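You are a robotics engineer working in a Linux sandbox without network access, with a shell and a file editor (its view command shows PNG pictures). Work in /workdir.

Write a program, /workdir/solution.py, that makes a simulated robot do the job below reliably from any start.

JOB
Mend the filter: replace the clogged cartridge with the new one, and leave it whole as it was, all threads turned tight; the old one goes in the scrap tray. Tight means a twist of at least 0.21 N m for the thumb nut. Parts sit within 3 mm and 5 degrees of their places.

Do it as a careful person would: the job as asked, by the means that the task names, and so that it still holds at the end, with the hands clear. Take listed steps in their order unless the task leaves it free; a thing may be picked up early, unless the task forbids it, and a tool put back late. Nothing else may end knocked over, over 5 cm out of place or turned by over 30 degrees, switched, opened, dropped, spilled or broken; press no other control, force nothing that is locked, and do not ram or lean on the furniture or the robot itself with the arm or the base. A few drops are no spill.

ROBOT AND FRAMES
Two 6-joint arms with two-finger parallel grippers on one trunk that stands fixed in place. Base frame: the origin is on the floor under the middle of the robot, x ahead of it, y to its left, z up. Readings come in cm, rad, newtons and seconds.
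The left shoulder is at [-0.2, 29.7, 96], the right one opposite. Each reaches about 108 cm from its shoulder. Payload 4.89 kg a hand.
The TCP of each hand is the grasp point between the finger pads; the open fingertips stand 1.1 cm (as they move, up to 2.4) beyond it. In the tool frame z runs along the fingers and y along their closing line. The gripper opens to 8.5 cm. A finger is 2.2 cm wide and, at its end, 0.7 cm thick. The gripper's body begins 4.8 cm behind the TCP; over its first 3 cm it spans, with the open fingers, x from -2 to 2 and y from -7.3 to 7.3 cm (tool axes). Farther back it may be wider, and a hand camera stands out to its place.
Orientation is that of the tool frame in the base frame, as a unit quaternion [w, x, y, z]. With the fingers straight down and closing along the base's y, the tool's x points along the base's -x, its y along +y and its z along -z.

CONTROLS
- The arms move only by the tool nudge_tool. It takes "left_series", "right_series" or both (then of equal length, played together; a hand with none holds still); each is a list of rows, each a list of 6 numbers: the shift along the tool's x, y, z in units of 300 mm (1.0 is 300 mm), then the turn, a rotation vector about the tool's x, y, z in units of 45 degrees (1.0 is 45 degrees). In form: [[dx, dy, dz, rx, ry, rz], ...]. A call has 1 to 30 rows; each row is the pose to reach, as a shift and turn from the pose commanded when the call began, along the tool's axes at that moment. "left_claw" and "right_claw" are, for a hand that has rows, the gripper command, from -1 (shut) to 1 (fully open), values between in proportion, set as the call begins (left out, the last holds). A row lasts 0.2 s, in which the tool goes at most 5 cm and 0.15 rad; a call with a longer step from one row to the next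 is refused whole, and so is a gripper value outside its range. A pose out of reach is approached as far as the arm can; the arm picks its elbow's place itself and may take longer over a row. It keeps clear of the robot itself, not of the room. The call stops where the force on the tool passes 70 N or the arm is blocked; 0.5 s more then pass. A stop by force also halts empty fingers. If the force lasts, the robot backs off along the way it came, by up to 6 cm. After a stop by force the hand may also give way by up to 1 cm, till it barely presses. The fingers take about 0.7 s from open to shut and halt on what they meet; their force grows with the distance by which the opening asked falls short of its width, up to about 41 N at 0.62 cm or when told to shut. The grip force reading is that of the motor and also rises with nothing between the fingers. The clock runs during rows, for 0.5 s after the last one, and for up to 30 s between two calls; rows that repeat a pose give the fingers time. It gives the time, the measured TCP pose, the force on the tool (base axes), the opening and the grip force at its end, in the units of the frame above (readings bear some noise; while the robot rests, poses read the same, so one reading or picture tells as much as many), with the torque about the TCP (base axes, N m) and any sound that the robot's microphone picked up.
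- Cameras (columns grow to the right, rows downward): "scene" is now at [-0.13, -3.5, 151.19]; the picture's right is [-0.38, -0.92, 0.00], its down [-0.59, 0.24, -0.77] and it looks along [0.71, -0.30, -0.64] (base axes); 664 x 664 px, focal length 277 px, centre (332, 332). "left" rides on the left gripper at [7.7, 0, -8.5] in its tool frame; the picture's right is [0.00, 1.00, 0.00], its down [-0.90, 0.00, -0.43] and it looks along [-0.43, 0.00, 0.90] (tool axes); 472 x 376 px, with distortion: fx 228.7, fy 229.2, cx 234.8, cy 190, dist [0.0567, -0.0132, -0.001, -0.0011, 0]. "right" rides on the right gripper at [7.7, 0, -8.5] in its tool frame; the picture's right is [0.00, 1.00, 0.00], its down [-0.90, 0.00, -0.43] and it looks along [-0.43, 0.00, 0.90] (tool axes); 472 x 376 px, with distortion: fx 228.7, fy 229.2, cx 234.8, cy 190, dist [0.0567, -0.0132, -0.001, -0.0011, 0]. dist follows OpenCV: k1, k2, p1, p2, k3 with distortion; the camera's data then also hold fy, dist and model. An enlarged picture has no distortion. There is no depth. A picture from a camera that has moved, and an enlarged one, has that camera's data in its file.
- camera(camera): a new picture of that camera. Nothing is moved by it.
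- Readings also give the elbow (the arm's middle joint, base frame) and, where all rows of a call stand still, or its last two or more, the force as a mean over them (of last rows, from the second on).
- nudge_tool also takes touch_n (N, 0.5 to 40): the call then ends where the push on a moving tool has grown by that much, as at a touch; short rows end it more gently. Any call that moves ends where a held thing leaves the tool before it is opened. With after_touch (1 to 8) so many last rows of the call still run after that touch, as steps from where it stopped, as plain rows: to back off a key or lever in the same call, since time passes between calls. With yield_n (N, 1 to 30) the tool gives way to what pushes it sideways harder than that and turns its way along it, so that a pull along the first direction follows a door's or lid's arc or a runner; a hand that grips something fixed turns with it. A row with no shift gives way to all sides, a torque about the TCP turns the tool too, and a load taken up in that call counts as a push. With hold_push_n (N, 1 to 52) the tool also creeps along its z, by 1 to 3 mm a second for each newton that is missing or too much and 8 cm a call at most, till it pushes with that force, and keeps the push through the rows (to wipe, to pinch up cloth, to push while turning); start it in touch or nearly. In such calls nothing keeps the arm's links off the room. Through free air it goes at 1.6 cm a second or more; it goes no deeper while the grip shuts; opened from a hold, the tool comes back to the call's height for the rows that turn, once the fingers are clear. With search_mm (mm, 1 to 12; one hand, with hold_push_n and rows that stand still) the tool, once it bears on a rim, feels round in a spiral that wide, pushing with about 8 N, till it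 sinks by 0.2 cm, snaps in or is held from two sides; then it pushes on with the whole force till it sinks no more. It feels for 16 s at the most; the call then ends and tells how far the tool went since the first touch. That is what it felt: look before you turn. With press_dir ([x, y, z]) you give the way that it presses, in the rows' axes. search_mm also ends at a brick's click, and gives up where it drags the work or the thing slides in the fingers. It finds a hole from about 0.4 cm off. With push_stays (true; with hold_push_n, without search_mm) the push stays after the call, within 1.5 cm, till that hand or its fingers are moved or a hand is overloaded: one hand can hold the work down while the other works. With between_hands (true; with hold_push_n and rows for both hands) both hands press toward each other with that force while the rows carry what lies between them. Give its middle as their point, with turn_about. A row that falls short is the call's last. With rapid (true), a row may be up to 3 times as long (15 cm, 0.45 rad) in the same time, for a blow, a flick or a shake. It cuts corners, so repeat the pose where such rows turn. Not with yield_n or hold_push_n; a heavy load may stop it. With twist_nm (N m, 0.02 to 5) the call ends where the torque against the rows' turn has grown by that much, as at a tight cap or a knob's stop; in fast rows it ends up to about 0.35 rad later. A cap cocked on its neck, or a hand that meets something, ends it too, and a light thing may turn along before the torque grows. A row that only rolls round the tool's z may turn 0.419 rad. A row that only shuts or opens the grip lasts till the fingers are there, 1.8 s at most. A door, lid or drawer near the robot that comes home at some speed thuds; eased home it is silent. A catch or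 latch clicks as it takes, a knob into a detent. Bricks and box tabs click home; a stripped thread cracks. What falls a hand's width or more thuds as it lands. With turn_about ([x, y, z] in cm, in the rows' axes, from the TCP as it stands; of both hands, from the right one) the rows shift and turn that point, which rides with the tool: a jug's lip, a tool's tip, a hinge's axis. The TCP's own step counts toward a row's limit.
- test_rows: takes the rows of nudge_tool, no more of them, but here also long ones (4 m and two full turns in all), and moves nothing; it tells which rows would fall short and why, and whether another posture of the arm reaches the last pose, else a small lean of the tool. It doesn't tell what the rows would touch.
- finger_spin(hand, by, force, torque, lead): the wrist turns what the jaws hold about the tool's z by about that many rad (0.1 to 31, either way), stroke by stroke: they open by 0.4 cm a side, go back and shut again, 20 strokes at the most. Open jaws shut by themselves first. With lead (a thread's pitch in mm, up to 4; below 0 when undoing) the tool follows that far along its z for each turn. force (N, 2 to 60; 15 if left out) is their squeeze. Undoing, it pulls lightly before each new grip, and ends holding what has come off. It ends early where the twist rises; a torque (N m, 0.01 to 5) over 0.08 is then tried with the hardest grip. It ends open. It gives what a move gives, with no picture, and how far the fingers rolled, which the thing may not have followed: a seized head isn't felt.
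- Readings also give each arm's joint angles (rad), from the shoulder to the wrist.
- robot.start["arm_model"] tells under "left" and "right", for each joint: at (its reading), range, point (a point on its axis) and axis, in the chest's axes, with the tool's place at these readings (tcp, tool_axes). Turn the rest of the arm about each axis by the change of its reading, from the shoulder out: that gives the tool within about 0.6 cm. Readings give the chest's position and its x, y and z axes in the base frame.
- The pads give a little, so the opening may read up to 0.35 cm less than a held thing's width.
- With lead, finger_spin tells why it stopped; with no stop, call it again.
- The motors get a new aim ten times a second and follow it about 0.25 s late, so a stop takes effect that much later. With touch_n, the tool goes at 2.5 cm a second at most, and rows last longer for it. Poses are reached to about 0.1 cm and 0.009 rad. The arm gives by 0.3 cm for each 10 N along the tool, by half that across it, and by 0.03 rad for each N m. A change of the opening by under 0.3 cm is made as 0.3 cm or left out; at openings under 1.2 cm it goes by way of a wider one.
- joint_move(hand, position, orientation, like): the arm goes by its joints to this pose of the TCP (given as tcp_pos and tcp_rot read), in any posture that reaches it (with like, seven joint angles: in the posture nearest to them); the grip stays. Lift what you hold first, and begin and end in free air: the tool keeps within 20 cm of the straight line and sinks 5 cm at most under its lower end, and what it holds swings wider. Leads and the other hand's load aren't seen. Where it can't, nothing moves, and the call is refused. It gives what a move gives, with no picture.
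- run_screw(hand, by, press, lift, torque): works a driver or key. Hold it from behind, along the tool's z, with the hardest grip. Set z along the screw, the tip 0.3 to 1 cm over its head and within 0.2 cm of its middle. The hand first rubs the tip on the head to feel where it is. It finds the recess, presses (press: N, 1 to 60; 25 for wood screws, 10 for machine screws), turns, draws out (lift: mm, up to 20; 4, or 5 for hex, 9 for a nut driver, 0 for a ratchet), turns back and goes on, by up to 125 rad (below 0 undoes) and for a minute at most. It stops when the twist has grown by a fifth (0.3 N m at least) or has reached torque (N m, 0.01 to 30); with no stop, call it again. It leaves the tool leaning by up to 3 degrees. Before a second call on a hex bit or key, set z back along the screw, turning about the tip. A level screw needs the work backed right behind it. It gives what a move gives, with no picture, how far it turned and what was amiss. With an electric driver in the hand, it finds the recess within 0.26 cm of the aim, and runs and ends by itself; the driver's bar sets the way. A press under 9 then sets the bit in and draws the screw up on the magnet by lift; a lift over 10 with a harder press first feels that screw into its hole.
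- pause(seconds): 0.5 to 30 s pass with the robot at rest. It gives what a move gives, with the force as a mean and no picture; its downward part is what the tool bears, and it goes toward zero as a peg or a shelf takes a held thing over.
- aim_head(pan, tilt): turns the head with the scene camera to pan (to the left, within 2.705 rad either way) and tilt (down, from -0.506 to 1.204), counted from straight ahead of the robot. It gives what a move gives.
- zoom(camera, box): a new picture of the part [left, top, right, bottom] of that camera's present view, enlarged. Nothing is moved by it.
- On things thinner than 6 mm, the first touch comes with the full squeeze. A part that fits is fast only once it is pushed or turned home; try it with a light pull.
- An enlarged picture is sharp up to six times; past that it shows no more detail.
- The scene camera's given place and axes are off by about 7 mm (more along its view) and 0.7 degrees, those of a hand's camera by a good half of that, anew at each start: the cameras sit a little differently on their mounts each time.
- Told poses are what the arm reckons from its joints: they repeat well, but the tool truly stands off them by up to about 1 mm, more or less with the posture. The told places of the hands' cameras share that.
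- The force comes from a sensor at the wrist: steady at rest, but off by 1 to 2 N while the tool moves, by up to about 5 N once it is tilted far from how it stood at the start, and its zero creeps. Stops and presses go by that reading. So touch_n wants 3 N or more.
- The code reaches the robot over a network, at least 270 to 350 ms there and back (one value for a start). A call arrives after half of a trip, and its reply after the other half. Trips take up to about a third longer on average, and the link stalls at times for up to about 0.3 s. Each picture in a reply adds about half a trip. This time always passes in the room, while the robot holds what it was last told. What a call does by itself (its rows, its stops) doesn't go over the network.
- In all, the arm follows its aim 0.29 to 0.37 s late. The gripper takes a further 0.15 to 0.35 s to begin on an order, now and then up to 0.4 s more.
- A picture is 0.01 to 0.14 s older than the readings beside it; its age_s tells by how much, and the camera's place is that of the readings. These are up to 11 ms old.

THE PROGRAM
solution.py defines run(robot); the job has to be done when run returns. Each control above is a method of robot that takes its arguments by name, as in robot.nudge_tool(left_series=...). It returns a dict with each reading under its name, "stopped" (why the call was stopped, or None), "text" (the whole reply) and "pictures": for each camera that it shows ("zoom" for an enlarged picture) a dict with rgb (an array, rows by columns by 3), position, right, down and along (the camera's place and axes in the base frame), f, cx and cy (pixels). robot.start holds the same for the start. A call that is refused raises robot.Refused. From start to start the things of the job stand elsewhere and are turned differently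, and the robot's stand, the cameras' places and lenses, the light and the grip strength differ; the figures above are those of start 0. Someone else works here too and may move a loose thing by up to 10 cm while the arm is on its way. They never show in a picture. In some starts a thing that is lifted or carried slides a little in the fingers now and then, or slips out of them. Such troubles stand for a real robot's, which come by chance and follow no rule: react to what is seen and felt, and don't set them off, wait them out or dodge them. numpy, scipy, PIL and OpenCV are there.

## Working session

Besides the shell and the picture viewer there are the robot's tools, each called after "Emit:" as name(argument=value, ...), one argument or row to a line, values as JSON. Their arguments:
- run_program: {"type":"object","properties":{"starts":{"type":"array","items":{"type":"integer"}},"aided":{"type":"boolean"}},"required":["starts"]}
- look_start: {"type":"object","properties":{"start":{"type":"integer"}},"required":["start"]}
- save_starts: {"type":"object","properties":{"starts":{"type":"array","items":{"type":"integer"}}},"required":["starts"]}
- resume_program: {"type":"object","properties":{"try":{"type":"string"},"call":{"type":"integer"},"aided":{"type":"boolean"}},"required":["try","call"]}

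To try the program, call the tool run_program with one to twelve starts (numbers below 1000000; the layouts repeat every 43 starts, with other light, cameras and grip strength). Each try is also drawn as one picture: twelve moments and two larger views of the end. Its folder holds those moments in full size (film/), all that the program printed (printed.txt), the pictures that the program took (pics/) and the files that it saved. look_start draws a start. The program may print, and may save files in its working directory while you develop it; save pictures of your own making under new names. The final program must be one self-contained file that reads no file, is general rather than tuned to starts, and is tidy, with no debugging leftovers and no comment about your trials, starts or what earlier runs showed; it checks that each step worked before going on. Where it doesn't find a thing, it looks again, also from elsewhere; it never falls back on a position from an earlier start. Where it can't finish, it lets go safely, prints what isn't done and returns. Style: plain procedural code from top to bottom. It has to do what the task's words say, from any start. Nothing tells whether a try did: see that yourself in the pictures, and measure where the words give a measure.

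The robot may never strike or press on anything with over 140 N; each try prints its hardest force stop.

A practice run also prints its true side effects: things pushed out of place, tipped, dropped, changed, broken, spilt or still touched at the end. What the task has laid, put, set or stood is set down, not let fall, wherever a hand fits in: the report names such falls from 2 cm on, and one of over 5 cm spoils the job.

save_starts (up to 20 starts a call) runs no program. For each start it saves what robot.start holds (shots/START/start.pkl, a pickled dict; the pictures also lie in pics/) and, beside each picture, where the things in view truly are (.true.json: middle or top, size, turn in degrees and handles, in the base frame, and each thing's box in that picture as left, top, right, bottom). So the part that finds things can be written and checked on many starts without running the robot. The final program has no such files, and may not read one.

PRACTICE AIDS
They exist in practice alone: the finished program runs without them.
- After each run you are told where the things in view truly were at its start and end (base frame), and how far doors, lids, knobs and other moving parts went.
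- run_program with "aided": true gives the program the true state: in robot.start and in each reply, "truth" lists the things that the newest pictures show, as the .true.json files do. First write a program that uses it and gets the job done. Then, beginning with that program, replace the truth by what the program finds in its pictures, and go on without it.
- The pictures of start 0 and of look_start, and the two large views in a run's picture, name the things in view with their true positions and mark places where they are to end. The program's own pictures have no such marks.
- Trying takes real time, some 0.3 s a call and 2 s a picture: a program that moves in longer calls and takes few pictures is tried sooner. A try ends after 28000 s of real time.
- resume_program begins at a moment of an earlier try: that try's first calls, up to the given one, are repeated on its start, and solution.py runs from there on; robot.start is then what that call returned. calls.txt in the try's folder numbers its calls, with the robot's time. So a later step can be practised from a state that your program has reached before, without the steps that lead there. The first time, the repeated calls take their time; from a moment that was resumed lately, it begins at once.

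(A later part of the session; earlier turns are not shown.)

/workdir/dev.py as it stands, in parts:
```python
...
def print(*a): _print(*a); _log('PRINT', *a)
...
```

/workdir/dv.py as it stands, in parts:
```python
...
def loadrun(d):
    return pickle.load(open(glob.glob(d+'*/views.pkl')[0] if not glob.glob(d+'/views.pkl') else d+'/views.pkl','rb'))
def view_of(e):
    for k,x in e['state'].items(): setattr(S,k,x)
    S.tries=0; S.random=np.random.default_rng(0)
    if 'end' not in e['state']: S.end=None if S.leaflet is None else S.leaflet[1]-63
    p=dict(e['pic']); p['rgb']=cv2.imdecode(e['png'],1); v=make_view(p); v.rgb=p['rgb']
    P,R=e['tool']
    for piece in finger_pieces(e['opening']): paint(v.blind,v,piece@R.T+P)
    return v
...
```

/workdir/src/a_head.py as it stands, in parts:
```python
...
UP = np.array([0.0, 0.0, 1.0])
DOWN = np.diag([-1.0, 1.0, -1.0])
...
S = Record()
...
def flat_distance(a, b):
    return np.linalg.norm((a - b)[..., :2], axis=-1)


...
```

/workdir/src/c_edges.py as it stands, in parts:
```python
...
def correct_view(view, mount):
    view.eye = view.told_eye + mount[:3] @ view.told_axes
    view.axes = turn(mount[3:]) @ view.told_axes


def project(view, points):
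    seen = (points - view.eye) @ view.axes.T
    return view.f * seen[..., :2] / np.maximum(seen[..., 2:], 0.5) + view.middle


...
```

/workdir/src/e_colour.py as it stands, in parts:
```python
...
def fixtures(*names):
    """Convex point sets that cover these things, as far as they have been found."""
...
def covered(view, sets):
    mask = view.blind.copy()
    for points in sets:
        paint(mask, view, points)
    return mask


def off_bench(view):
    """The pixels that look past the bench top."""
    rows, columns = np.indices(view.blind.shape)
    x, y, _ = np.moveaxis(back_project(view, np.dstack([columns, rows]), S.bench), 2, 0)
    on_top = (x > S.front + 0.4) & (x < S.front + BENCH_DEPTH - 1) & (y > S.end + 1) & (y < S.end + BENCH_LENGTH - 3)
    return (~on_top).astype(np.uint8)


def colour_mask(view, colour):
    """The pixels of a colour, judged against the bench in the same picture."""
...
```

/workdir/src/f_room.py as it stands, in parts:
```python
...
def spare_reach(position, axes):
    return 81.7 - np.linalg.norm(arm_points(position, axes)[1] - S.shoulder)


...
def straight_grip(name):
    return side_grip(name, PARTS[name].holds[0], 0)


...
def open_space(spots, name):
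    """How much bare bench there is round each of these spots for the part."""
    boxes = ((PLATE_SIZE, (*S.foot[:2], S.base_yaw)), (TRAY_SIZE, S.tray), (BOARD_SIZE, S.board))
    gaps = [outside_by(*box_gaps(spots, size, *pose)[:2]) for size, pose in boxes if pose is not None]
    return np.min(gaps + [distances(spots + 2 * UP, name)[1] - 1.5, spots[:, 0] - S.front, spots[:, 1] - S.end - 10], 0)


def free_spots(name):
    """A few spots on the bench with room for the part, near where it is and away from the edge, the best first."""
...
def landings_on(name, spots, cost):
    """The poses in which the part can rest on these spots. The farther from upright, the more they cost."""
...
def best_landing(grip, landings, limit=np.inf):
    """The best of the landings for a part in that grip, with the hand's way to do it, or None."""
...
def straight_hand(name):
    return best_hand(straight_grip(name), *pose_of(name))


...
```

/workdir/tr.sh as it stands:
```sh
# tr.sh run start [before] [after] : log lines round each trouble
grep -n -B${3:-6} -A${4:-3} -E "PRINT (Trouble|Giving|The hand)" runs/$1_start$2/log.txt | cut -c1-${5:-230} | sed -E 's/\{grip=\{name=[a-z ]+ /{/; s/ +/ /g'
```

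Emit:
run_program(
  starts=[112,113,114,115,116,117,118,119,120,121,122,123],
  aided=true,
)

```text
start 112: the program ran to its end; ended at 671 s after 297 calls; force stops 0; side effects: none; picture: runs/028_start112/film.png
truly, at the start (base frame, cm): filter base middle [82.7, -23.7, 81.7], turned -76.0 degrees; new cartridge middle [78.3, -54.8, 76.3], turned -35.0 degrees; filter bowl middle [82.7, -23.7, 83.0], turned -76.0 degrees; thumb nut middle [82.7, -23.7, 89.0], turned -76.0 degrees; clogged cartridge middle [82.7, -23.7, 81.3], turned -76.0 degrees; scrap tray top [79.6, 15.4, 74.4], turned -78.0 degrees
truly, at the end (base frame, cm): filter base middle [82.7, -23.7, 81.7], turned -76.0 degrees; new cartridge middle [82.7, -23.6, 81.3], turned -75.0 degrees; filter bowl middle [82.7, -23.7, 83.0], turned -75.0 degrees; thumb nut middle [82.7, -23.7, 89.0], turned -178.0 degrees; clogged cartridge middle [79.8, 15.4, 77.7], turned -46.0 degrees; scrap tray top [79.6, 15.4, 74.4], turned -78.0 degrees; cartridge board middle [83.0, -45.2, 75.0], turned -73.0 degrees
The thumb nut is tight at 0.30 N m.
The filter is mended.

start 113: the program ran to its end; ended at 664 s after 300 calls; force stops 0; side effects: none; picture: runs/028_start113/film.png
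truly, at the start (base frame, cm): filter base middle [78.7, -15.1, 81.7], turned -97.0 degrees; new cartridge middle [81.5, -46.9, 78.5], turned -126.0 degrees; seal ring middle [78.7, -15.1, 85.3], turned -97.0 degrees; filter bowl middle [78.7, -15.1, 83.0], turned -97.0 degrees; thumb nut middle [78.7, -15.1, 89.0], turned -97.0 degrees; clogged cartridge middle [78.7, -15.1, 81.3], turned -97.0 degrees; scrap tray top [82.8, 8.2, 74.4], turned -101.0 degrees; cartridge board middle [79.5, -42.7, 75.0], turned -80.0 degrees; scrap tray middle [82.8, 8.2, 75.7], turned -101.0 degrees
truly, at the end (base frame, cm): filter base middle [78.7, -15.1, 81.7], turned -97.0 degrees; new cartridge middle [78.6, -15.2, 81.3], turned -111.0 degrees; filter bowl middle [78.6, -15.2, 83.0], turned -112.0 degrees; thumb nut middle [78.7, -15.1, 89.0], turned -53.0 degrees; clogged cartridge middle [82.1, 7.5, 77.7], turned -78.0 degrees; scrap tray top [82.8, 8.2, 74.4], turned -101.0 degrees; cartridge board middle [79.5, -42.7, 75.0], turned -80.0 degrees; spares carton middle [107.8, -17.8, 118.5], turned -94.0 degrees
Trouble: the thumb nut slipped out of the fingers; trying again.
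The thumb nut is tight at 0.28 N m.
The filter is mended.

start 114: the program ran to its end; ended at 684 s after 313 calls; force stops 0; side effects: none; picture: runs/028_start114/film.png
truly, at the start (base frame, cm): filter base middle [82.8, -18.9, 81.7], turned -52.0 degrees; new cartridge middle [74.3, -51.3, 76.3], turned 128.0 degrees; filter bowl middle [82.8, -18.9, 83.0], turned -52.0 degrees; thumb nut middle [82.8, -18.9, 89.0], turned -52.0 degrees; clogged cartridge middle [82.8, -18.9, 81.3], turned -52.0 degrees; scrap tray top [90.0, 13.1, 74.4], turned -100.0 degrees
truly, at the end (base frame, cm): filter base middle [82.7, -18.9, 81.7], turned -52.0 degrees; new cartridge middle [82.7, -19.0, 81.3], turned 45.0 degrees; filter bowl middle [82.7, -19.0, 83.0], turned -51.0 degrees; thumb nut middle [82.7, -18.9, 89.0], turned -175.0 degrees; clogged cartridge middle [90.4, 13.2, 77.7], turned -22.0 degrees; scrap tray top [90.0, 13.1, 74.4], turned -100.0 degrees; cartridge board middle [85.8, -48.4, 75.0], turned -62.0 degrees; spares carton middle [107.8, -17.8, 118.5], turned -94.0 degrees
Trouble: the new cartridge is no longer where it was; trying again.
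The thumb nut is tight at 0.27 N m.
The filter is mended.

start 115: the program ran to its end; ended at 650 s after 293 calls; force stops 0; side effects: none; picture: runs/028_start115/film.png
truly, at the start (base frame, cm): filter base middle [78.1, -39.8, 81.7], turned -50.0 degrees; new cartridge middle [74.4, -64.3, 78.5], turned 83.0 degrees; seal ring middle [78.1, -39.8, 85.3], turned -50.0 degrees; filter bowl middle [78.1, -39.8, 83.0], turned -50.0 degrees; thumb nut middle [78.1, -39.8, 89.0], turned -50.0 degrees; clogged cartridge middle [78.1, -39.8, 81.3], turned -50.0 degrees; scrap tray top [80.1, -3.9, 74.4], turned -105.0 degrees; scrap tray middle [80.1, -3.9, 75.7], turned -105.0 degrees
truly, at the end (base frame, cm): filter base middle [78.1, -39.8, 81.7], turned -50.0 degrees; new cartridge middle [78.1, -39.8, 81.3], turned 113.0 degrees; seal ring middle [78.1, -39.9, 85.3], turned -35.0 degrees; filter bowl middle [78.0, -39.8, 83.0], turned -36.0 degrees; thumb nut middle [78.1, -39.8, 89.0], turned -150.0 degrees; clogged cartridge middle [80.2, -3.9, 77.7], turned -20.0 degrees; scrap tray top [80.1, -3.9, 74.4], turned -105.0 degrees; cartridge board middle [79.8, -62.6, 75.0], turned -102.0 degrees
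The thumb nut is tight at 0.34 N m.
The filter is mended.

start 116: the program ran to its end; ended at 689 s after 310 calls; force stops 0; side effects: none; picture: runs/028_start116/film.png
truly, at the start (base frame, cm): filter base middle [86.3, -25.5, 81.7], turned -99.0 degrees; new cartridge middle [91.6, -54.1, 78.5], turned -37.0 degrees; seal ring middle [86.3, -25.5, 85.3], turned -99.0 degrees; filter bowl middle [86.3, -25.5, 83.0], turned -99.0 degrees; thumb nut middle [86.3, -25.5, 89.0], turned -99.0 degrees; clogged cartridge middle [86.3, -25.5, 81.3], turned -99.0 degrees; scrap tray top [92.6, 10.2, 74.4], turned -113.0 degrees
truly, at the end (base frame, cm): filter base middle [86.3, -25.5, 81.7], turned -99.0 degrees; new cartridge middle [86.3, -25.4, 81.3], turned -22.0 degrees; filter bowl middle [86.3, -25.4, 83.0], turned -151.0 degrees; thumb nut middle [86.3, -25.5, 89.0], turned 145.0 degrees; clogged cartridge middle [93.0, 10.5, 77.7], turned -68.0 degrees; scrap tray top [92.6, 10.2, 74.4], turned -113.0 degrees; cartridge board middle [88.1, -56.1, 75.0], turned -73.0 degrees
Trouble: the bowl slipped out of the fingers; trying again.
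The thumb nut is tight at 0.33 N m.
The filter is mended.

start 117: the program ran to its end; ended at 271 s after 116 calls; force stops 0; side effects: none; picture: runs/028_start117/film.png
truly, at the start (base frame, cm): filter base middle [90.2, -31.4, 81.7], turned -68.0 degrees; new cartridge middle [88.1, -46.4, 78.5], turned -152.0 degrees; seal ring middle [90.2, -31.4, 85.3], turned -68.0 degrees; filter bowl middle [90.2, -31.4, 83.0], turned -68.0 degrees; thumb nut middle [90.2, -31.4, 89.0], turned -68.0 degrees; clogged cartridge middle [90.2, -31.4, 81.3], turned -68.0 degrees; scrap tray top [90.4, 15.5, 74.4], turned -107.0 degrees
truly, at the end (base frame, cm): filter base middle [90.2, -31.4, 81.7], turned -68.0 degrees; new cartridge middle [88.1, -46.4, 78.5], turned -152.0 degrees; seal ring middle [90.2, -31.4, 85.3], turned -68.0 degrees; filter bowl middle [87.3, -62.8, 79.0], turned -98.0 degrees; thumb nut middle [86.2, -17.8, 74.9], turned -127.0 degrees; clogged cartridge middle [90.2, -31.4, 81.3], turned -68.0 degrees; scrap tray top [90.4, 15.5, 74.4], turned -107.0 degrees; cartridge board middle [90.8, -48.6, 75.0], turned -81.0 degrees
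Trouble: the hand cannot get at the seal ring; trying again.
Trouble: the hand cannot get at the seal ring; trying again.
Trouble: the hand cannot get at the seal ring; trying again.
Trouble: the hand cannot get at the seal ring; trying again.
Trouble: the hand cannot get at the seal ring; trying again.
Trouble: the hand cannot get at the seal ring; trying again.
Trouble: the hand cannot get at the seal ring; trying again.
Trouble: the hand cannot get at the seal ring; trying again.
Trouble: the hand cannot get at the seal ring; trying again.
Giving up: the hand cannot get at the seal ring. Not done: take off the seal ring; put the old cartridge in the tray; fit the new cartridge; fit the seal ring; fit the bowl; fit and tighten the thumb nut.

start 118: the program ran to its end; ended at 475 s after 194 calls; force stops 0; side effects: none; picture: runs/028_start118/film.png
truly, at the start (base frame, cm): filter base middle [82.2, -27.6, 81.7], turned -53.0 degrees; new cartridge middle [90.4, -53.3, 76.3], turned -75.0 degrees; filter bowl middle [82.2, -27.6, 83.0], turned -53.0 degrees; thumb nut middle [82.2, -27.6, 89.0], turned -53.0 degrees; clogged cartridge middle [82.2, -27.6, 81.3], turned -53.0 degrees; scrap tray top [83.2, -2.1, 74.4], turned -64.0 degrees
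truly, at the end (base frame, cm): filter base middle [82.2, -27.6, 81.7], turned -53.0 degrees; new cartridge middle [85.4, -45.9, 77.3], turned 105.0 degrees; filter bowl middle [82.2, -27.6, 83.0], turned -53.0 degrees; thumb nut middle [93.0, -24.2, 74.9], turned -15.0 degrees; clogged cartridge middle [82.2, -27.6, 81.3], turned -53.0 degrees; scrap tray top [83.2, -2.1, 74.4], turned -64.0 degrees; cartridge board middle [82.4, -59.3, 75.0], turned -66.0 degrees; spares carton middle [107.8, -27.8, 118.5], turned -94.0 degrees
Trouble: the thumb nut slipped out of the fingers; trying again.
Trouble: the hand cannot get at the thumb nut; trying again.
Trouble: the hand cannot get at the thumb nut; trying again.
Trouble: the hand cannot get at the thumb nut; trying again.
Trouble: the hand cannot get at the thumb nut; trying again.
Trouble: the hand cannot get at the thumb nut; trying again.
Trouble: the hand cannot get at the thumb nut; trying again.
Trouble: the hand cannot get at the thumb nut; trying again.
Trouble: the hand cannot get at the thumb nut; trying again.
Giving up: the hand cannot get at the thumb nut. Not done: take off the thumb nut; take off the bowl; take off the seal ring; put the old cartridge in the tray; fit the new cartridge; fit the seal ring; fit the bowl; fit and tighten the thumb nut.

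start 119: the program ran to its end; ended at 665 s after 292 calls; force stops 0; side effects: none; picture: runs/028_start119/film.png
truly, at the start (base frame, cm): filter base middle [87.8, -25.4, 81.7], turned -112.0 degrees; new cartridge middle [85.3, -58.2, 78.5], turned -102.0 degrees; filter bowl middle [87.8, -25.4, 83.0], turned -112.0 degrees; thumb nut middle [87.8, -25.4, 89.0], turned -112.0 degrees; clogged cartridge middle [87.8, -25.4, 81.3], turned -112.0 degrees; scrap tray top [92.4, 4.9, 74.4], turned -103.0 degrees
truly, at the end (base frame, cm): filter base middle [87.8, -25.4, 81.7], turned -112.0 degrees; new cartridge middle [87.8, -25.4, 81.3], turned -87.0 degrees; filter bowl middle [87.8, -25.4, 83.0], turned -112.0 degrees; thumb nut middle [87.8, -25.4, 89.0], turned 143.0 degrees; clogged cartridge middle [92.4, 4.8, 77.7], turned -97.0 degrees; scrap tray top [92.4, 4.9, 74.4], turned -103.0 degrees; cartridge board middle [87.4, -53.2, 75.0], turned -78.0 degrees; spares carton middle [112.8, -27.8, 118.5], turned -94.0 degrees
The thumb nut is tight at 0.33 N m.
The filter is mended.

start 120: the program ran to its end; ended at 665 s after 291 calls; force stops 0; side effects: none; picture: runs/028_start120/film.png
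truly, at the start (base frame, cm): filter base middle [83.5, -18.3, 81.7], turned -55.0 degrees; new cartridge middle [79.1, -41.0, 76.3], turned -105.0 degrees; filter bowl middle [83.5, -18.3, 83.0], turned -55.0 degrees; thumb nut middle [83.5, -18.3, 89.0], turned -55.0 degrees; clogged cartridge middle [83.5, -18.3, 81.3], turned -55.0 degrees; scrap tray top [83.8, 12.7, 74.4], turned -85.0 degrees; scrap tray middle [83.8, 12.7, 75.7], turned -85.0 degrees
truly, at the end (base frame, cm): filter base middle [83.4, -18.3, 81.7], turned -55.0 degrees; new cartridge middle [83.4, -18.3, 81.3], turned -59.0 degrees; filter bowl middle [83.4, -18.4, 83.0], turned -71.0 degrees; thumb nut middle [83.4, -18.3, 89.0], turned -165.0 degrees; clogged cartridge middle [84.0, 12.6, 77.7], turned -19.0 degrees; scrap tray top [83.8, 12.7, 74.4], turned -85.0 degrees; cartridge board middle [89.8, -43.9, 75.0], turned -102.0 degrees; spares carton middle [107.8, -17.8, 118.5], turned -94.0 degrees
The thumb nut is tight at 0.35 N m.
The filter is mended.

start 121: the program ran to its end; ended at 641 s after 288 calls; force stops 0; side effects: none; picture: runs/028_start121/film.png
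truly, at the start (base frame, cm): filter base middle [81.4, -13.3, 81.7], turned -115.0 degrees; new cartridge middle [87.2, -51.9, 78.5], turned -17.0 degrees; seal ring middle [81.4, -13.3, 85.3], turned -115.0 degrees; filter bowl middle [81.4, -13.3, 83.0], turned -115.0 degrees; thumb nut middle [81.4, -13.3, 89.0], turned -115.0 degrees; clogged cartridge middle [81.4, -13.3, 81.3], turned -115.0 degrees; scrap tray top [87.9, 11.7, 74.4], turned -64.0 degrees
truly, at the end (base frame, cm): filter base middle [81.4, -13.3, 81.7], turned -115.0 degrees; new cartridge middle [81.3, -13.3, 81.3], turned -1.0 degrees; seal ring middle [81.3, -13.4, 85.3], turned -132.0 degrees; filter bowl middle [81.4, -13.3, 83.0], turned -130.0 degrees; thumb nut middle [81.4, -13.3, 89.0], turned 134.0 degrees; clogged cartridge middle [88.1, 11.6, 77.7], turned -100.0 degrees; scrap tray top [87.9, 11.7, 74.4], turned -64.0 degrees; spares carton middle [107.8, -17.8, 118.5], turned -94.0 degrees; cartridge board middle [84.6, -48.1, 75.0], turned -62.0 degrees
The thumb nut is tight at 0.30 N m.
The filter is mended.

start 122: the program ran to its end; ended at 665 s after 293 calls; force stops 0; side effects: none; picture: runs/028_start122/film.png
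truly, at the start (base frame, cm): filter base middle [85.9, -24.1, 81.7], turned -120.0 degrees; new cartridge middle [77.2, -51.0, 76.3], turned -83.0 degrees; seal ring middle [85.9, -24.1, 85.3], turned -120.0 degrees; filter bowl middle [85.9, -24.1, 83.0], turned -120.0 degrees; thumb nut middle [85.9, -24.1, 89.0], turned -120.0 degrees; clogged cartridge middle [85.9, -24.1, 81.3], turned -120.0 degrees; scrap tray top [91.6, 15.8, 74.4], turned -114.0 degrees
truly, at the end (base frame, cm): filter base middle [85.9, -24.1, 81.7], turned -120.0 degrees; new cartridge middle [85.9, -24.2, 81.3], turned 75.0 degrees; seal ring middle [85.9, -24.1, 85.3], turned -120.0 degrees; filter bowl middle [85.8, -24.1, 83.0], turned -121.0 degrees; thumb nut middle [85.9, -24.1, 89.0], turned 134.0 degrees; clogged cartridge middle [92.0, 15.9, 77.7], turned -90.0 degrees; scrap tray top [91.6, 15.8, 74.4], turned -114.0 degrees; cartridge board middle [89.1, -46.2, 75.0], turned -91.0 degrees
The thumb nut is tight at 0.35 N m.
The filter is mended.

start 123: the program ran to its end; ended at 638 s after 295 calls; force stops 0; side effects: none; picture: runs/028_start123/film.png
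truly, at the start (base frame, cm): filter base middle [80.3, -24.3, 81.7], turned -108.0 degrees; new cartridge middle [82.3, -54.8, 78.5], turned -42.0 degrees; seal ring middle [80.3, -24.3, 85.3], turned -108.0 degrees; filter bowl middle [80.3, -24.3, 83.0], turned -108.0 degrees; thumb nut middle [80.3, -24.3, 89.0], turned -108.0 degrees; clogged cartridge middle [80.3, -24.3, 81.3], turned -108.0 degrees; scrap tray top [79.9, 5.8, 74.4], turned -80.0 degrees
truly, at the end (base frame, cm): filter base middle [80.3, -24.3, 81.7], turned -108.0 degrees; new cartridge middle [80.2, -24.3, 81.3], turned -28.0 degrees; seal ring middle [80.3, -24.3, 85.3], turned -107.0 degrees; filter bowl middle [80.2, -24.2, 83.0], turned -107.0 degrees; thumb nut middle [80.3, -24.3, 89.0], turned 124.0 degrees; clogged cartridge middle [80.0, 5.8, 77.7], turned -77.0 degrees; scrap tray top [79.9, 5.8, 74.4], turned -80.0 degrees; cartridge board middle [79.1, -57.1, 75.0], turned -119.0 degrees
The thumb nut is tight at 0.29 N m.
The filter is mended.
```

```bash
cd /workdir && tail -n 1 runs/028_start117/log.txt | cut -c1-300; tail -n 1 runs/028_start118/log.txt | cut -c1-300; sh tr.sh 028 118 12 12 | head -50; python dv.py runs/028_start117 v/a.png 0 1 2 3 17 18; cat > /tmp/g.py <<'E'
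import sys; sys.path.insert(0,'/workdir'); sys.argv=['x','0']
from dv import *
for d in sorted(glob.glob('runs/02[378]_start*')):
    V=loadrun(d); st=V[-1]['state']
    tr=[e['truth'].get('coolant filter leaflet') for e in V if e['truth'].get('coolant filter leaflet')]
    print(d, 'foot',st['foot'][:2],'leaf',st['leaflet'],'gap %.1f'%(st['leaflet'][0]-st['foot'][0]),'front %.1f'%st['front'], tr and (tr[0]['centre'], {k:v for k,v in tr[0].items() if k in('size','turn')}))
E
python /tmp/g.py
```

```text
 270.6  state {'bench': '74.08', 'front': '80.71', 'end': '-83.76', 'leaflet': '[101.41 -25.86   0.  ]', 'tray': '[90.69 16.18  1.3 ]', 'board': '[ 91.1  -51.46   0.13]', 'base_yaw': '-1.19', 'mount': '[0.3  0.02 0.74 0.   0.01 0.  ]'} cpu 22
 474.8  state {'bench': '74.05', 'front': '70.78', 'end': '-93.88', 'leaflet': '[ 94.42 -30.81   0.01]', 'tray': '[83.49 -2.12  2.02]', 'board': '[ 82.57 -59.54   1.99]', 'base_yaw': '-0.91', 'mount': '[ 0.19  0.12  0.25  0.   -0.   -0.  ]'} cpu 90
28- 113.1 > unscrew
29- 118.3 filter view18 True [ 82.3 -27.67 74.05] d [0.01 0.01] share 0.76 true [82.2, -27.6, 81.7] tilt 0
30- 125.3 send 12 {'touch_n': 6} [ 82.28 -27.68 91.66] F [-0.12 -0.47 0.41] Tz 0.01 w 5.04 
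31- 127.2 send 4 {'touch_n': 6} [ 82.27 -27.58 90.79] F [ 0.44 -0.25 0.59] Tz 0.01 w 5.04 
32- 221.5 > lift {name=thumb nut top=[0. 0. 0.9] axis=[ 0. 0. -1.] width=3.20} 2.00
33- 224.1 send 7 {'touch_n': 12} [ 82.31 -27.69 94. ] F [ 0.19 -0.43 -0.11] Tz -0.01 w 3.12 
34- 224.1 > stand_ready thumb nut
35- 224.1 > transfer thumb nut [33]
36- 224.1 > set_down [33]
37- 224.1 hold view19 thumb nut [-0.05 0.02 1.04] d [-0.05 0.02 0.14] tilt [ 1.62 -0. ] d1.6 share 0.93 w 3.12 [ 82.22 -27.69 92.06] true [82.3, -27.7, 92.1] tilt 0
38- 224.1 carry [ 84.57 -18.98 94. ] [-0. -0. -1.]
39- 226.8 send 6 {} [ 84.61 -19.01 94.01] F [0.07 0.47 0.79] Tz -0.01 w 0.0 ['heard: thud', 'stopped in row 6 the held thing left the tool; the commanded']
40: 226.8 PRINT Trouble: the thumb nut slipped out of the fingers; trying again.
41- 226.8 > back_off
42- 228.9 > locate thumb nut
43- 228.9 > find_tray
44- 235.9 = fit_box brass [83.47 -2.14 2.02] 0.1s
45- 239.0 > search thumb nut (view21)
46- 239.0 > look_closely thumb nut [ 92.59 -18.94 74.95]
47- 248.1 part views [22, 23, 24] thumb nut [ 93.18 -18.94 74.96] [-0.01 0. 1. ] [0.75 0.75 0.75 0.74 0.52] true [93.1, -18.9, 74.9] tilt 0
48- 248.1 = look_closely ([ 93.17 -18.94 75.86],[-0.01 0. 1. ]) 2.5s
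49- 248.1 = search ([ 93.17 -18.94 75.86],[-0.01 0. 1. ]) 2.5s
50- 248.1 > stand_ready thumb nut
51- 248.1 > transfer thumb nut [30]
52- 248.1 = plan_transfer thumb nut None 0.7s
--
59- 276.2 > locate thumb nut
60- 276.2 > find_tray
61- 280.3 = fit_box brass [83.49 -2.12 2.02] 0.1s
62- 283.3 > search thumb nut (view26)
63- 283.3 > look_closely thumb nut [ 92.59 -24.32 74.95]
64- 291.9 part views [27, 28, 29] thumb nut [ 93.07 -24.26 74.96] [-0.01 0.01 1. ] [0.72 0.72 0.72 0.72 0.64] true [93.0, -24.2, 74.9] tilt 0
65- 291.9 = look_closely ([ 93.06 -24.25 75.86],[-0.01 0.01 1. ]) 1.4s
66- 291.9 = search ([ 93.06 -24.25 75.86],[-0.01 0.01 1. ]) 1.5s
67- 291.9 > transfer thumb nut [30]
68- 291.9 = plan_transfer thumb nut None 0.6s
69- 291.9 > push_out thumb nut
70- 291.9 = plan_push thumb nut None 4.8s
71: 291.9 PRINT Trouble: the hand cannot get at the thumb nut; trying again.
72- 291.9 > back_off
73- 300.6 > locate thumb nut
74- 303.0 > search thumb nut (view30)
75- 303.0 > look_closely thumb nut [ 92.62 -24.27 74.95]
76- 312.3 part views [31, 32, 33] thumb nut [ 93.09 -24.27 74.96] [-0.01 0. 1. ] [0.73 0.72 0.72 0.51 0.51] true [93.0, -24.2, 74.9] tilt 0
77- 312.3 = look_closely ([ 93.08 -24.26 75.86],[-0.01 0. 1. ]) 1.1s
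78- 312.3 = search ([ 93.08 -24.26 75.86],[-0.01 0. 1. ]) 1.1s
79- 312.3 > stand_ready thumb nut
80- 312.3 > transfer thumb nut [30]
81- 312.3 = plan_transfer thumb nut None 0.6s
82- 312.3 > push_out thumb nut
runs/023_start1 foot [ 81.88 -18.43] leaf [ 92.74 -17.72  -0.05] gap 10.9 front 70.9 ([102.1, -18.5, 87.3], {'size': [42.0, 19.3, 26.5]})
runs/023_start10 foot [ 83.19 -18.26] leaf [ 94.19 -21.04   0.03] gap 11.0 front 70.7 ([103.8, -20.8, 87.3], {'size': [42.0, 19.3, 26.5]})
runs/023_start13 foot [ 83.68 -27.97] leaf [ 93.82 -30.5   -0.  ] gap 10.1 front 70.7 ([103.5, -30.7, 87.3], {'size': [42.0, 19.3, 26.5]})
runs/023_start2 foot [ 83.95 -30.37] leaf [ 92.59 -30.34   0.01] gap 8.6 front 70.8 ([102.3, -30.3, 87.3], {'size': [42.0, 19.3, 26.5]})
runs/023_start3 foot [ 85.65 -26.1 ] leaf [ 93.88 -21.89   0.02] gap 8.2 front 70.8 ([103.5, -22.1, 87.3], {'size': [42.0, 19.3, 26.5]})
runs/023_start4 foot [ 83.35 -18.2 ] leaf [ 93.14 -14.71   0.04] gap 9.8 front 70.6 ([102.8, -14.5, 87.3], {'size': [42.0, 19.3, 26.5]})
runs/023_start42 foot [ 81.44 -24.42] leaf [ 93.13 -15.49   0.06] gap 11.7 front 70.6 ([102.9, -15.4, 87.3], {'size': [42.0, 19.3, 26.5]})
runs/023_start5 foot [ 82.78 -16.44] leaf [ 93.35 -10.93  -0.  ] gap 10.6 front 71.0 ([102.7, -11.3, 87.3], {'size': [42.0, 19.3, 26.5]})
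runs/023_start6 foot [ 71.75 -13.26] leaf [ 84.25 -11.55  -0.02] gap 12.5 front 49.7 ([93.9, -12.1, 87.3], {'size': [42.0, 19.3, 26.5]})
runs/023_start7 foot [ 86.49 -15.7 ] leaf [ 98.67 -22.43   0.07] gap 12.2 front 76.1 ([108.3, -22.0, 87.3], {'size': [42.0, 19.3, 26.5]})
runs/023_start8 foot [ 77.92 -27.4 ] leaf [ 88.45 -25.4   -0.01] gap 10.5 front 50.3 ([98.2, -25.7, 87.3], {'size': [42.0, 19.3, 26.5]})
runs/023_start9 foot [ 77.04 -17.83] leaf [ 87.85 -16.32   0.04] gap 10.8 front 65.9 ([97.6, -15.9, 87.3], {'size': [42.0, 19.3, 26.5]})
runs/027_start100 foot [ 81.85 -20.8 ] leaf [ 92.96 -14.03   0.05] gap 11.1 front 70.9 ([102.7, -12.9, 87.3], {'size': [42.0, 19.3, 26.5]})
runs/027_start101 foot [ 72.58 -14.81] leaf [ 83.46 -19.     0.05] gap 10.9 front 60.9 ([93.0, -18.9, 87.3], {'size': [42.0, 19.3, 26.5]})
runs/027_start102 foot [ 82.51 -17.97] leaf [ 94.12 -22.93   0.05] gap 11.6 front 70.8 ([103.8, -22.8, 87.3], {'size': [42.0, 19.3, 26.5]})
runs/027_start103 foot [ 83.6  -19.84] leaf [ 93.85 -22.4    0.02] gap 10.3 front 70.7 ([103.4, -22.7, 87.3], {'size': [42.0, 19.3, 26.5]})
runs/027_start104 foot [82.85 -9.61] leaf [ 94.2  -12.92  -0.01] gap 11.3 front 70.8 ([103.9, -13.2, 87.3], {'size': [42.0, 19.3, 26.5]})
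runs/027_start105 foot [ 84.28 -28.49] leaf [ 93.4  -25.3   -0.06] gap 9.1 front 70.8 ([103.1, -26.2, 87.3], {'size': [42.0, 19.3, 26.5]})
runs/027_start106 foot [ 82.04 -28.8 ] leaf [ 91.78 -25.6   -0.03] gap 9.7 front 70.7 ([101.5, -26.4, 87.3], {'size': [42.0, 19.3, 26.5]})
runs/027_start107 foot [ 76.84 -20.83] leaf [ 88.23 -16.1   -0.09] gap 11.4 front 66.0 ([97.7, -17.4, 87.3], {'size': [42.0, 19.3, 26.5]})
runs/027_start108 foot [ 77.63 -22.86] leaf [ 87.86 -23.83   0.  ] gap 10.2 front 65.9 ([97.6, -24.2, 87.3], {'size': [42.0, 19.3, 26.5]})
runs/027_start109 foot [ 82.36 -11.88] leaf [ 92.13 -24.02   0.01] gap 9.8 front 70.8 ([101.9, -24.1, 87.3], {'size': [42.0, 19.3, 26.5]})
runs/027_start110 foot [ 82.73 -26.88] leaf [ 94.09 -29.54   0.01] gap 11.4 front 71.0 ([103.7, -29.5, 87.3], {'size': [42.0, 19.3, 26.5]})
runs/027_start111 foot [ 88.23 -34.39] leaf [ 99.63 -18.29   0.03] gap 11.4 front 75.8 ([109.3, -18.4, 87.3], {'size': [42.0, 19.3, 26.5]})
runs/028_start112 foot [ 82.65 -23.63] leaf [ 94.2  -11.52   0.05] gap 11.6 front 70.7 ([104.0, -11.4, 87.3], {'size': [42.0, 19.3, 26.5]})
runs/028_start113 foot [ 78.58 -15.07] leaf [ 91.42 -12.44  -0.01] gap 12.8 front 70.5 ([101.3, -12.8, 87.3], {'size': [42.0, 19.3, 26.5]})
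runs/028_start114 foot [ 82.69 -18.91] leaf [ 92.67 -17.06  -0.02] gap 10.0 front 70.8 ([102.3, -17.8, 87.3], {'size': [42.0, 19.3, 26.5]})
runs/028_start115 foot [ 78.1  -39.93] leaf [ 89.58 -35.55  -0.01] gap 11.5 front 65.8 ([99.2, -35.5, 87.3], {'size': [42.0, 19.3, 26.5]})
runs/028_start116 foot [ 86.32 -25.32] leaf [ 97.94 -29.1    0.  ] gap 11.6 front 75.7 ([107.6, -29.4, 87.3], {'size': [42.0, 19.3, 26.5]})
runs/028_start117 foot [ 90.2  -31.36] leaf [101.41 -25.86   0.  ] gap 11.2 front 80.7 ([111.0, -26.0, 87.3], {'size': [42.0, 19.3, 26.5]})
runs/028_start118 foot [ 82.3  -27.67] leaf [ 94.42 -30.81   0.01] gap 12.1 front 70.8 ([103.9, -31.3, 87.3], {'size': [42.0, 19.3, 26.5]})
runs/028_start119 foot [ 87.76 -25.4 ] leaf [ 96.93 -29.82   0.01] gap 9.2 front 75.8 ([106.6, -30.0, 87.3], {'size': [42.0, 19.3, 26.5]})
runs/028_start120 foot [ 83.37 -18.29] leaf [ 94.22 -14.54   0.  ] gap 10.8 front 70.7 ([103.9, -15.0, 87.3], {'size': [42.0, 19.3, 26.5]})
runs/028_start121 foot [ 81.36 -13.25] leaf [ 94.91 -25.1    0.01] gap 13.5 front 70.7 ([104.7, -25.3, 87.3], {'size': [42.0, 19.3, 26.5]})
runs/028_start122 foot [ 85.89 -24.17] leaf [ 97.81 -24.66   0.02] gap 11.9 front 75.8 ([107.4, -24.6, 87.3], {'size': [42.0, 19.3, 26.5]})
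runs/028_start123 foot [ 80.24 -24.16] leaf [ 89.22 -25.51   0.02] gap 9.0 front 65.7 ([99.1, -25.6, 87.3], {'size': [42.0, 19.3, 26.5]})
```

View /workdir/v/a.png

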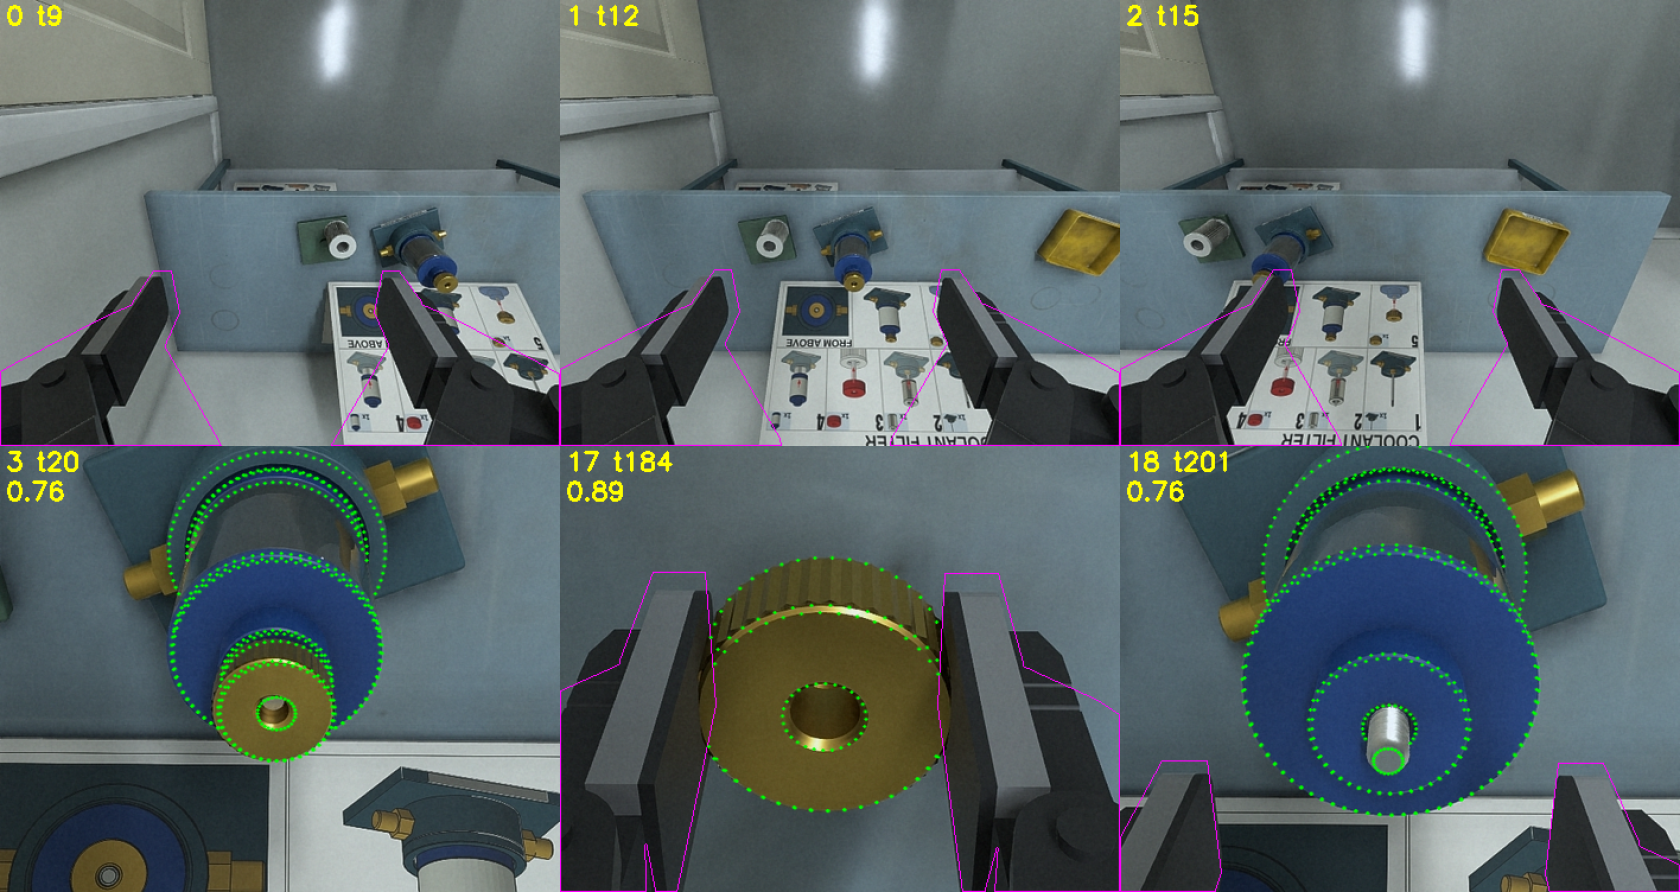

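```bash
cd /workdir && cat > /tmp/g.py <<'E'
import sys; sys.path.insert(0,'/workdir'); sys.argv=['x','0']
from dv import *
V=loadrun('runs/028_start117'); view_of(V[-1]); 
S.held=None; S.poses['bowl']=(np.array([87.3,-62.8,84.1]),UP); print(S.poses,S.stack,S.shoulder)
name='seal ring'
print(free_spots(name), straight_hand(name))
for sp in free_spots(name):
    print(sp, spare_reach(sp+UP*2.5,DOWN), best_landing(straight_grip(name),landings_on(name,[sp],0)))
xs,ys=np.meshgrid(S.front+np.arange(2,28,1.5),np.arange(-80,30,1.))
sp=np.column_stack([xs.ravel(),ys.ravel(),np.full(xs.size,S.bench)])
g=open_space(sp,name).reshape(xs.shape); r=np.array([spare_reach(p+2.5*UP,DOWN) for p in sp]).reshape(xs.shape); fd=flat_distance(sp,S.shoulder).reshape(xs.shape)
for j in range(xs.shape[1])[::-1]:
    print('%5.1f'%xs[0,j],''.join(('%d'%min(9,max(0,g[i,j])) if fd[i,j]<84 else ('+' if r[i,j]>1 else '.')) for i in range(xs.shape[0])[::-1]))
E
python /tmp/g.py
```

```text
{'new cartridge': (array([ 88.14, -46.33,  81.85]), array([-0., -0.,  1.])), 'thumb nut': (array([ 86.33, -17.74,  75.88]), array([0., 0., 1.])), 'bowl': (array([ 87.3, -62.8,  84.1]), array([0., 0., 1.]))} ['old cartridge', 'seal ring'] [  6.01 -41.99  96.02]
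[] namespace(grip=namespace(name='seal ring', top=array([0. , 0. , 1.2]), axis=array([ 0.,  0., -1.]), width=3.8), spin=np.float64(1.7763568394002505e-15), opening=6.0, cost=np.float64(1.9565992209002543))
108.2 ..............................................................................................................
106.7 ..............................................................................................................
105.2 ..............................................................................................................
103.7 ..............................................................................................................
102.2 ..............................................................................................................
100.7 ..............................................................................................................
 99.2 ..............................................................................................................
 97.7 ..............................................................................................................
 96.2 ........................................................+++++++++++++++++++++++++++++++.......................
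 94.7 .................................................+++++++++++++++++++++++++++++++++++++++++++++................
 93.2 ............................................+++++++++++++++++++++++++++++++++++++++++++++++++++++++...........
 91.7 .......................................+++++++++++++++++++++++++++++++++++++++++++++++++++++++++++++++++......
 90.2 ....................................+++++++++++++++++++++++++++++++++++++++++++++++++++++++++++++++++++++++...
 88.7 ................................+++++++++++++++++++++++++00000000000001000000000000000++++++++++++++++++++++++
 87.2 .............................+++++++++++++++++++++0100000000000000000110000000000000000000000+++++++++++++++++
 85.7 ..........................+++++++++++++++++++00000011000000000000011221100000000000000100000000000++++++++++++
 84.2 ........................+++++++++++++++++3210000000111000000000011233321100000011122221100000000012321++++++++
 82.7 ......................+++++++++++++++222222210000112222100111122222222222211112222222221100000001222210000++++
```

```bash
cd /workdir && cat > /tmp/g.py <<'E'
import sys; sys.path.insert(0,'/workdir'); sys.argv=['x','0']
from dv import *
for d in sorted(glob.glob('runs/02[378]_start*')):
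    V=loadrun(d); st=V[-1]['state']
    def tr(n):
        t=[e['truth'].get(n) for e in V if e['truth'].get(n)]
        return t[0] if t else None
    b,t=tr('cartridge board'),tr('scrap tray')
    if d.endswith('117'): print(b,t)
    f=lambda p,t,per:'none' if p is None or t is None else '%s %5.1f'%(p[:2]-t['centre'][:2],(np.degrees(p[2])-t.get('yaw',0)+per/2)%per-per/2)
    print(d[5:], 'board',f(st['board'],b,90),'tray',f(st['tray'],t,180))
E
python /tmp/g.py; cat > /tmp/h.py <<'E'
import json,glob
print(open('/workdir/shots/31/pics/000_scene.true.json').read()[:1500] if glob.glob('/workdir/shots/31/pics/000_scene.true.json') else glob.glob('/workdir/shots/31/*'))
E
python /tmp/h.py
```

```text
023_start1 board [ 0.   -0.19]  -0.1 tray [0.58 0.14]  -0.0
023_start10 board [ 0.21 -0.01]  -0.2 tray [ 0.47 -0.1 ]   1.0
023_start13 board [ 0.09 -0.11]  -1.3 tray [0.33 0.14]   0.9
023_start2 board [ 0.12 -0.04]  -0.8 tray [ 0.29 -0.02]   0.9
023_start3 board [0.2  0.17]  -0.5 tray [0.3  0.17]  -0.2
023_start4 board [0.03 0.03]   1.2 tray [0.17 0.01]  -0.0
023_start42 board [0.12 0.16]   0.0 tray [0.38 0.3 ]  -1.8
023_start5 board [0.51 0.11]  -0.1 tray [ 0.48 -0.04]   0.3
023_start6 board [0.3  0.28]  -1.0 tray [0.31 0.01]   0.2
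023_start7 board [ 0.23 -0.01]  -0.4 tray [0.51 0.45]  -0.8
023_start8 board [0.47 0.27]   0.1 tray [0.14 0.78]  -1.5
023_start9 board [ 0.13 -0.09]  -0.5 tray [ 0.34 -0.12]  -0.1
027_start100 board [0.24 0.15]  -0.9 tray [ 0.31 -0.02]   1.3
027_start101 board [ 0.03 -0.  ]  -0.3 tray [ 0.21 -0.02]   0.5
027_start102 board [0.22 0.19]  -0.3 tray [0.33 0.06]   0.2
027_start103 board [0.16 0.25]  -0.2 tray [0.3  0.09]   1.0
027_start104 board [ 0.39 -0.12]   0.3 tray [ 0.3  -0.12]   0.6
027_start105 board [0.12 0.13]  -1.4 tray [0.16 0.  ]   0.2
027_start106 board [-0.1  0. ]   1.1 tray [0.23 0.08]   0.8
027_start107 board [0.23 0.08]  -0.7 tray [0.29 0.07]   0.1
027_start108 board [0.2  0.13]  -1.1 tray [ 0.25 -0.08]  -0.0
027_start109 board [0.05 0.04]  -0.3 tray [0.31 0.03]   0.1
027_start110 board [ 0.13 -0.04]  -0.2 tray [0.32 0.03]   0.1
027_start111 board [0.3 0.2]   1.9 tray [0.31 0.1 ]  -0.6
028_start112 board [0.04 0.05]   0.4 tray [0.21 0.08]  -0.4
028_start113 board [0.19 0.07]  -0.6 tray [0.17 0.04]   0.4
028_start114 board [0.16 0.06]   1.5 tray [0.39 0.23]   0.0
028_start115 board [-0.15 -0.33]  -0.9 tray [ 0.23 -0.15]   0.9
028_start116 board [0.18 0.14]  -0.2 tray [0.4  0.34]   1.4
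{'name': 'cartridge board', 'centre': [90.8, -48.6, 75.0], 'size': [10.0, 10.0, 2.0], 'yaw': -81.0, 'tilt': 0, 'foot_top_z': [74.0, 76.0]} {'name': 'scrap tray', 'centre': [90.4, 15.5, 75.7], 'size': [13.0, 11.0, 3.5], 'yaw': -107.0, 'tilt': 0, 'foot_top_z': [74.0, 77.5]}
028_start117 board [ 0.3  -2.86]  -1.8 tray [0.29 0.68]   1.5
028_start118 board [ 0.17 -0.24]  -0.1 tray [ 0.29 -0.02]  -0.1
028_start119 board [-0.08 -0.1 ]   1.3 tray [0.34 0.04]   0.1
028_start120 board [0.11 0.09]  -0.8 tray [0.22 0.03]  -0.3
028_start121 board [0.08 0.1 ]   1.1 tray [0.37 0.15]  -0.4
028_start122 board [ 0.24 -0.11]   0.2 tray [0.61 0.17]   1.4
028_start123 board [0.14 0.06]   0.1 tray [0.22 0.13]  -0.4
{"time_s": 0.0, "things": [{"name": "filter base", "centre": [90.2, -31.4, 81.7], "size": [13.0, 10.0, 15.3], "yaw": -68.0, "tilt": 0, "foot_top_z": [74.0, 89.3], "box": [359, 352, 404, 380]}, {"name": "new cartridge", "centre": [88.1, -46.4, 78.5], "size": [4.8, 4.8, 6.6], "yaw": -152.0, "tilt": 0, "foot_top_z": [75.2, 81.8], "box": [417, 345, 433, 368]}, {"name": "seal ring", "centre": [90.2, -31.4, 85.3], "size": [3.8, 3.8, 1.4], "yaw": -68.0, "tilt": 0, "foot_top_z": [84.6, 86.0]}, {"name": "filter bowl", "centre": [90.2, -31.4, 83.0], "size": [6.4, 6.4, 10.1], "yaw": -68.0, "tilt": 0, "foot_top_z": [78.0, 88.1], "box": [373, 333, 393, 363]}, {"name": "thumb nut", "centre": [90.2, -31.4, 89.0], "size": [3.2, 3.2, 1.8], "yaw": -68.0, "tilt": 0, "foot_top_z": [88.1, 89.9], "box": [379, 328, 389, 336]}, {"name": "clogged cartridge", "centre": [90.2, -31.4, 81.3], "size": [4.8, 4.8, 6.6], "yaw": -68.0, "tilt": 0, "foot_top_z": [78.0, 84.6], "box": [375, 342, 390, 360]}, {"name": "scrap tray", "top": [90.4, 15.5, 74.4], "size": [12.0, 10.0], "yaw": -107.0}]}
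```

```bash
cd /workdir && cat > /tmp/g.py <<'E'
import sys; sys.path.insert(0,'/workdir'); sys.argv=['x','0']
from dv import *
V=loadrun('runs/028_start117'); vs=[view_of(V[i]) for i in range(3)]; view_of(V[9]); ims=[]
for v in vs:
    correct_view(v,S.mount)
    cover = covered(v, fixtures('leaflet', 'base', 'stack')) | off_bench(v)
    m=colour_mask(v,'green'); im=v.rgb.copy(); im[m]=(0,255,0); im[cover>0]//=2
    c=project(v,np.array([90.8,-48.6,75.])).astype(int); h=im.shape[0]//7
    ims.append(cv2.resize(np.vstack([v.rgb[c[1]-h:c[1]+h,c[0]-h:c[0]+h],im[c[1]-h:c[1]+h,c[0]-h:c[0]+h]]),(330,660)))
cv2.imwrite('v/a.png',np.hstack(ims)[...,::-1])
E
python /tmp/g.py
```

```text
(no output)
```

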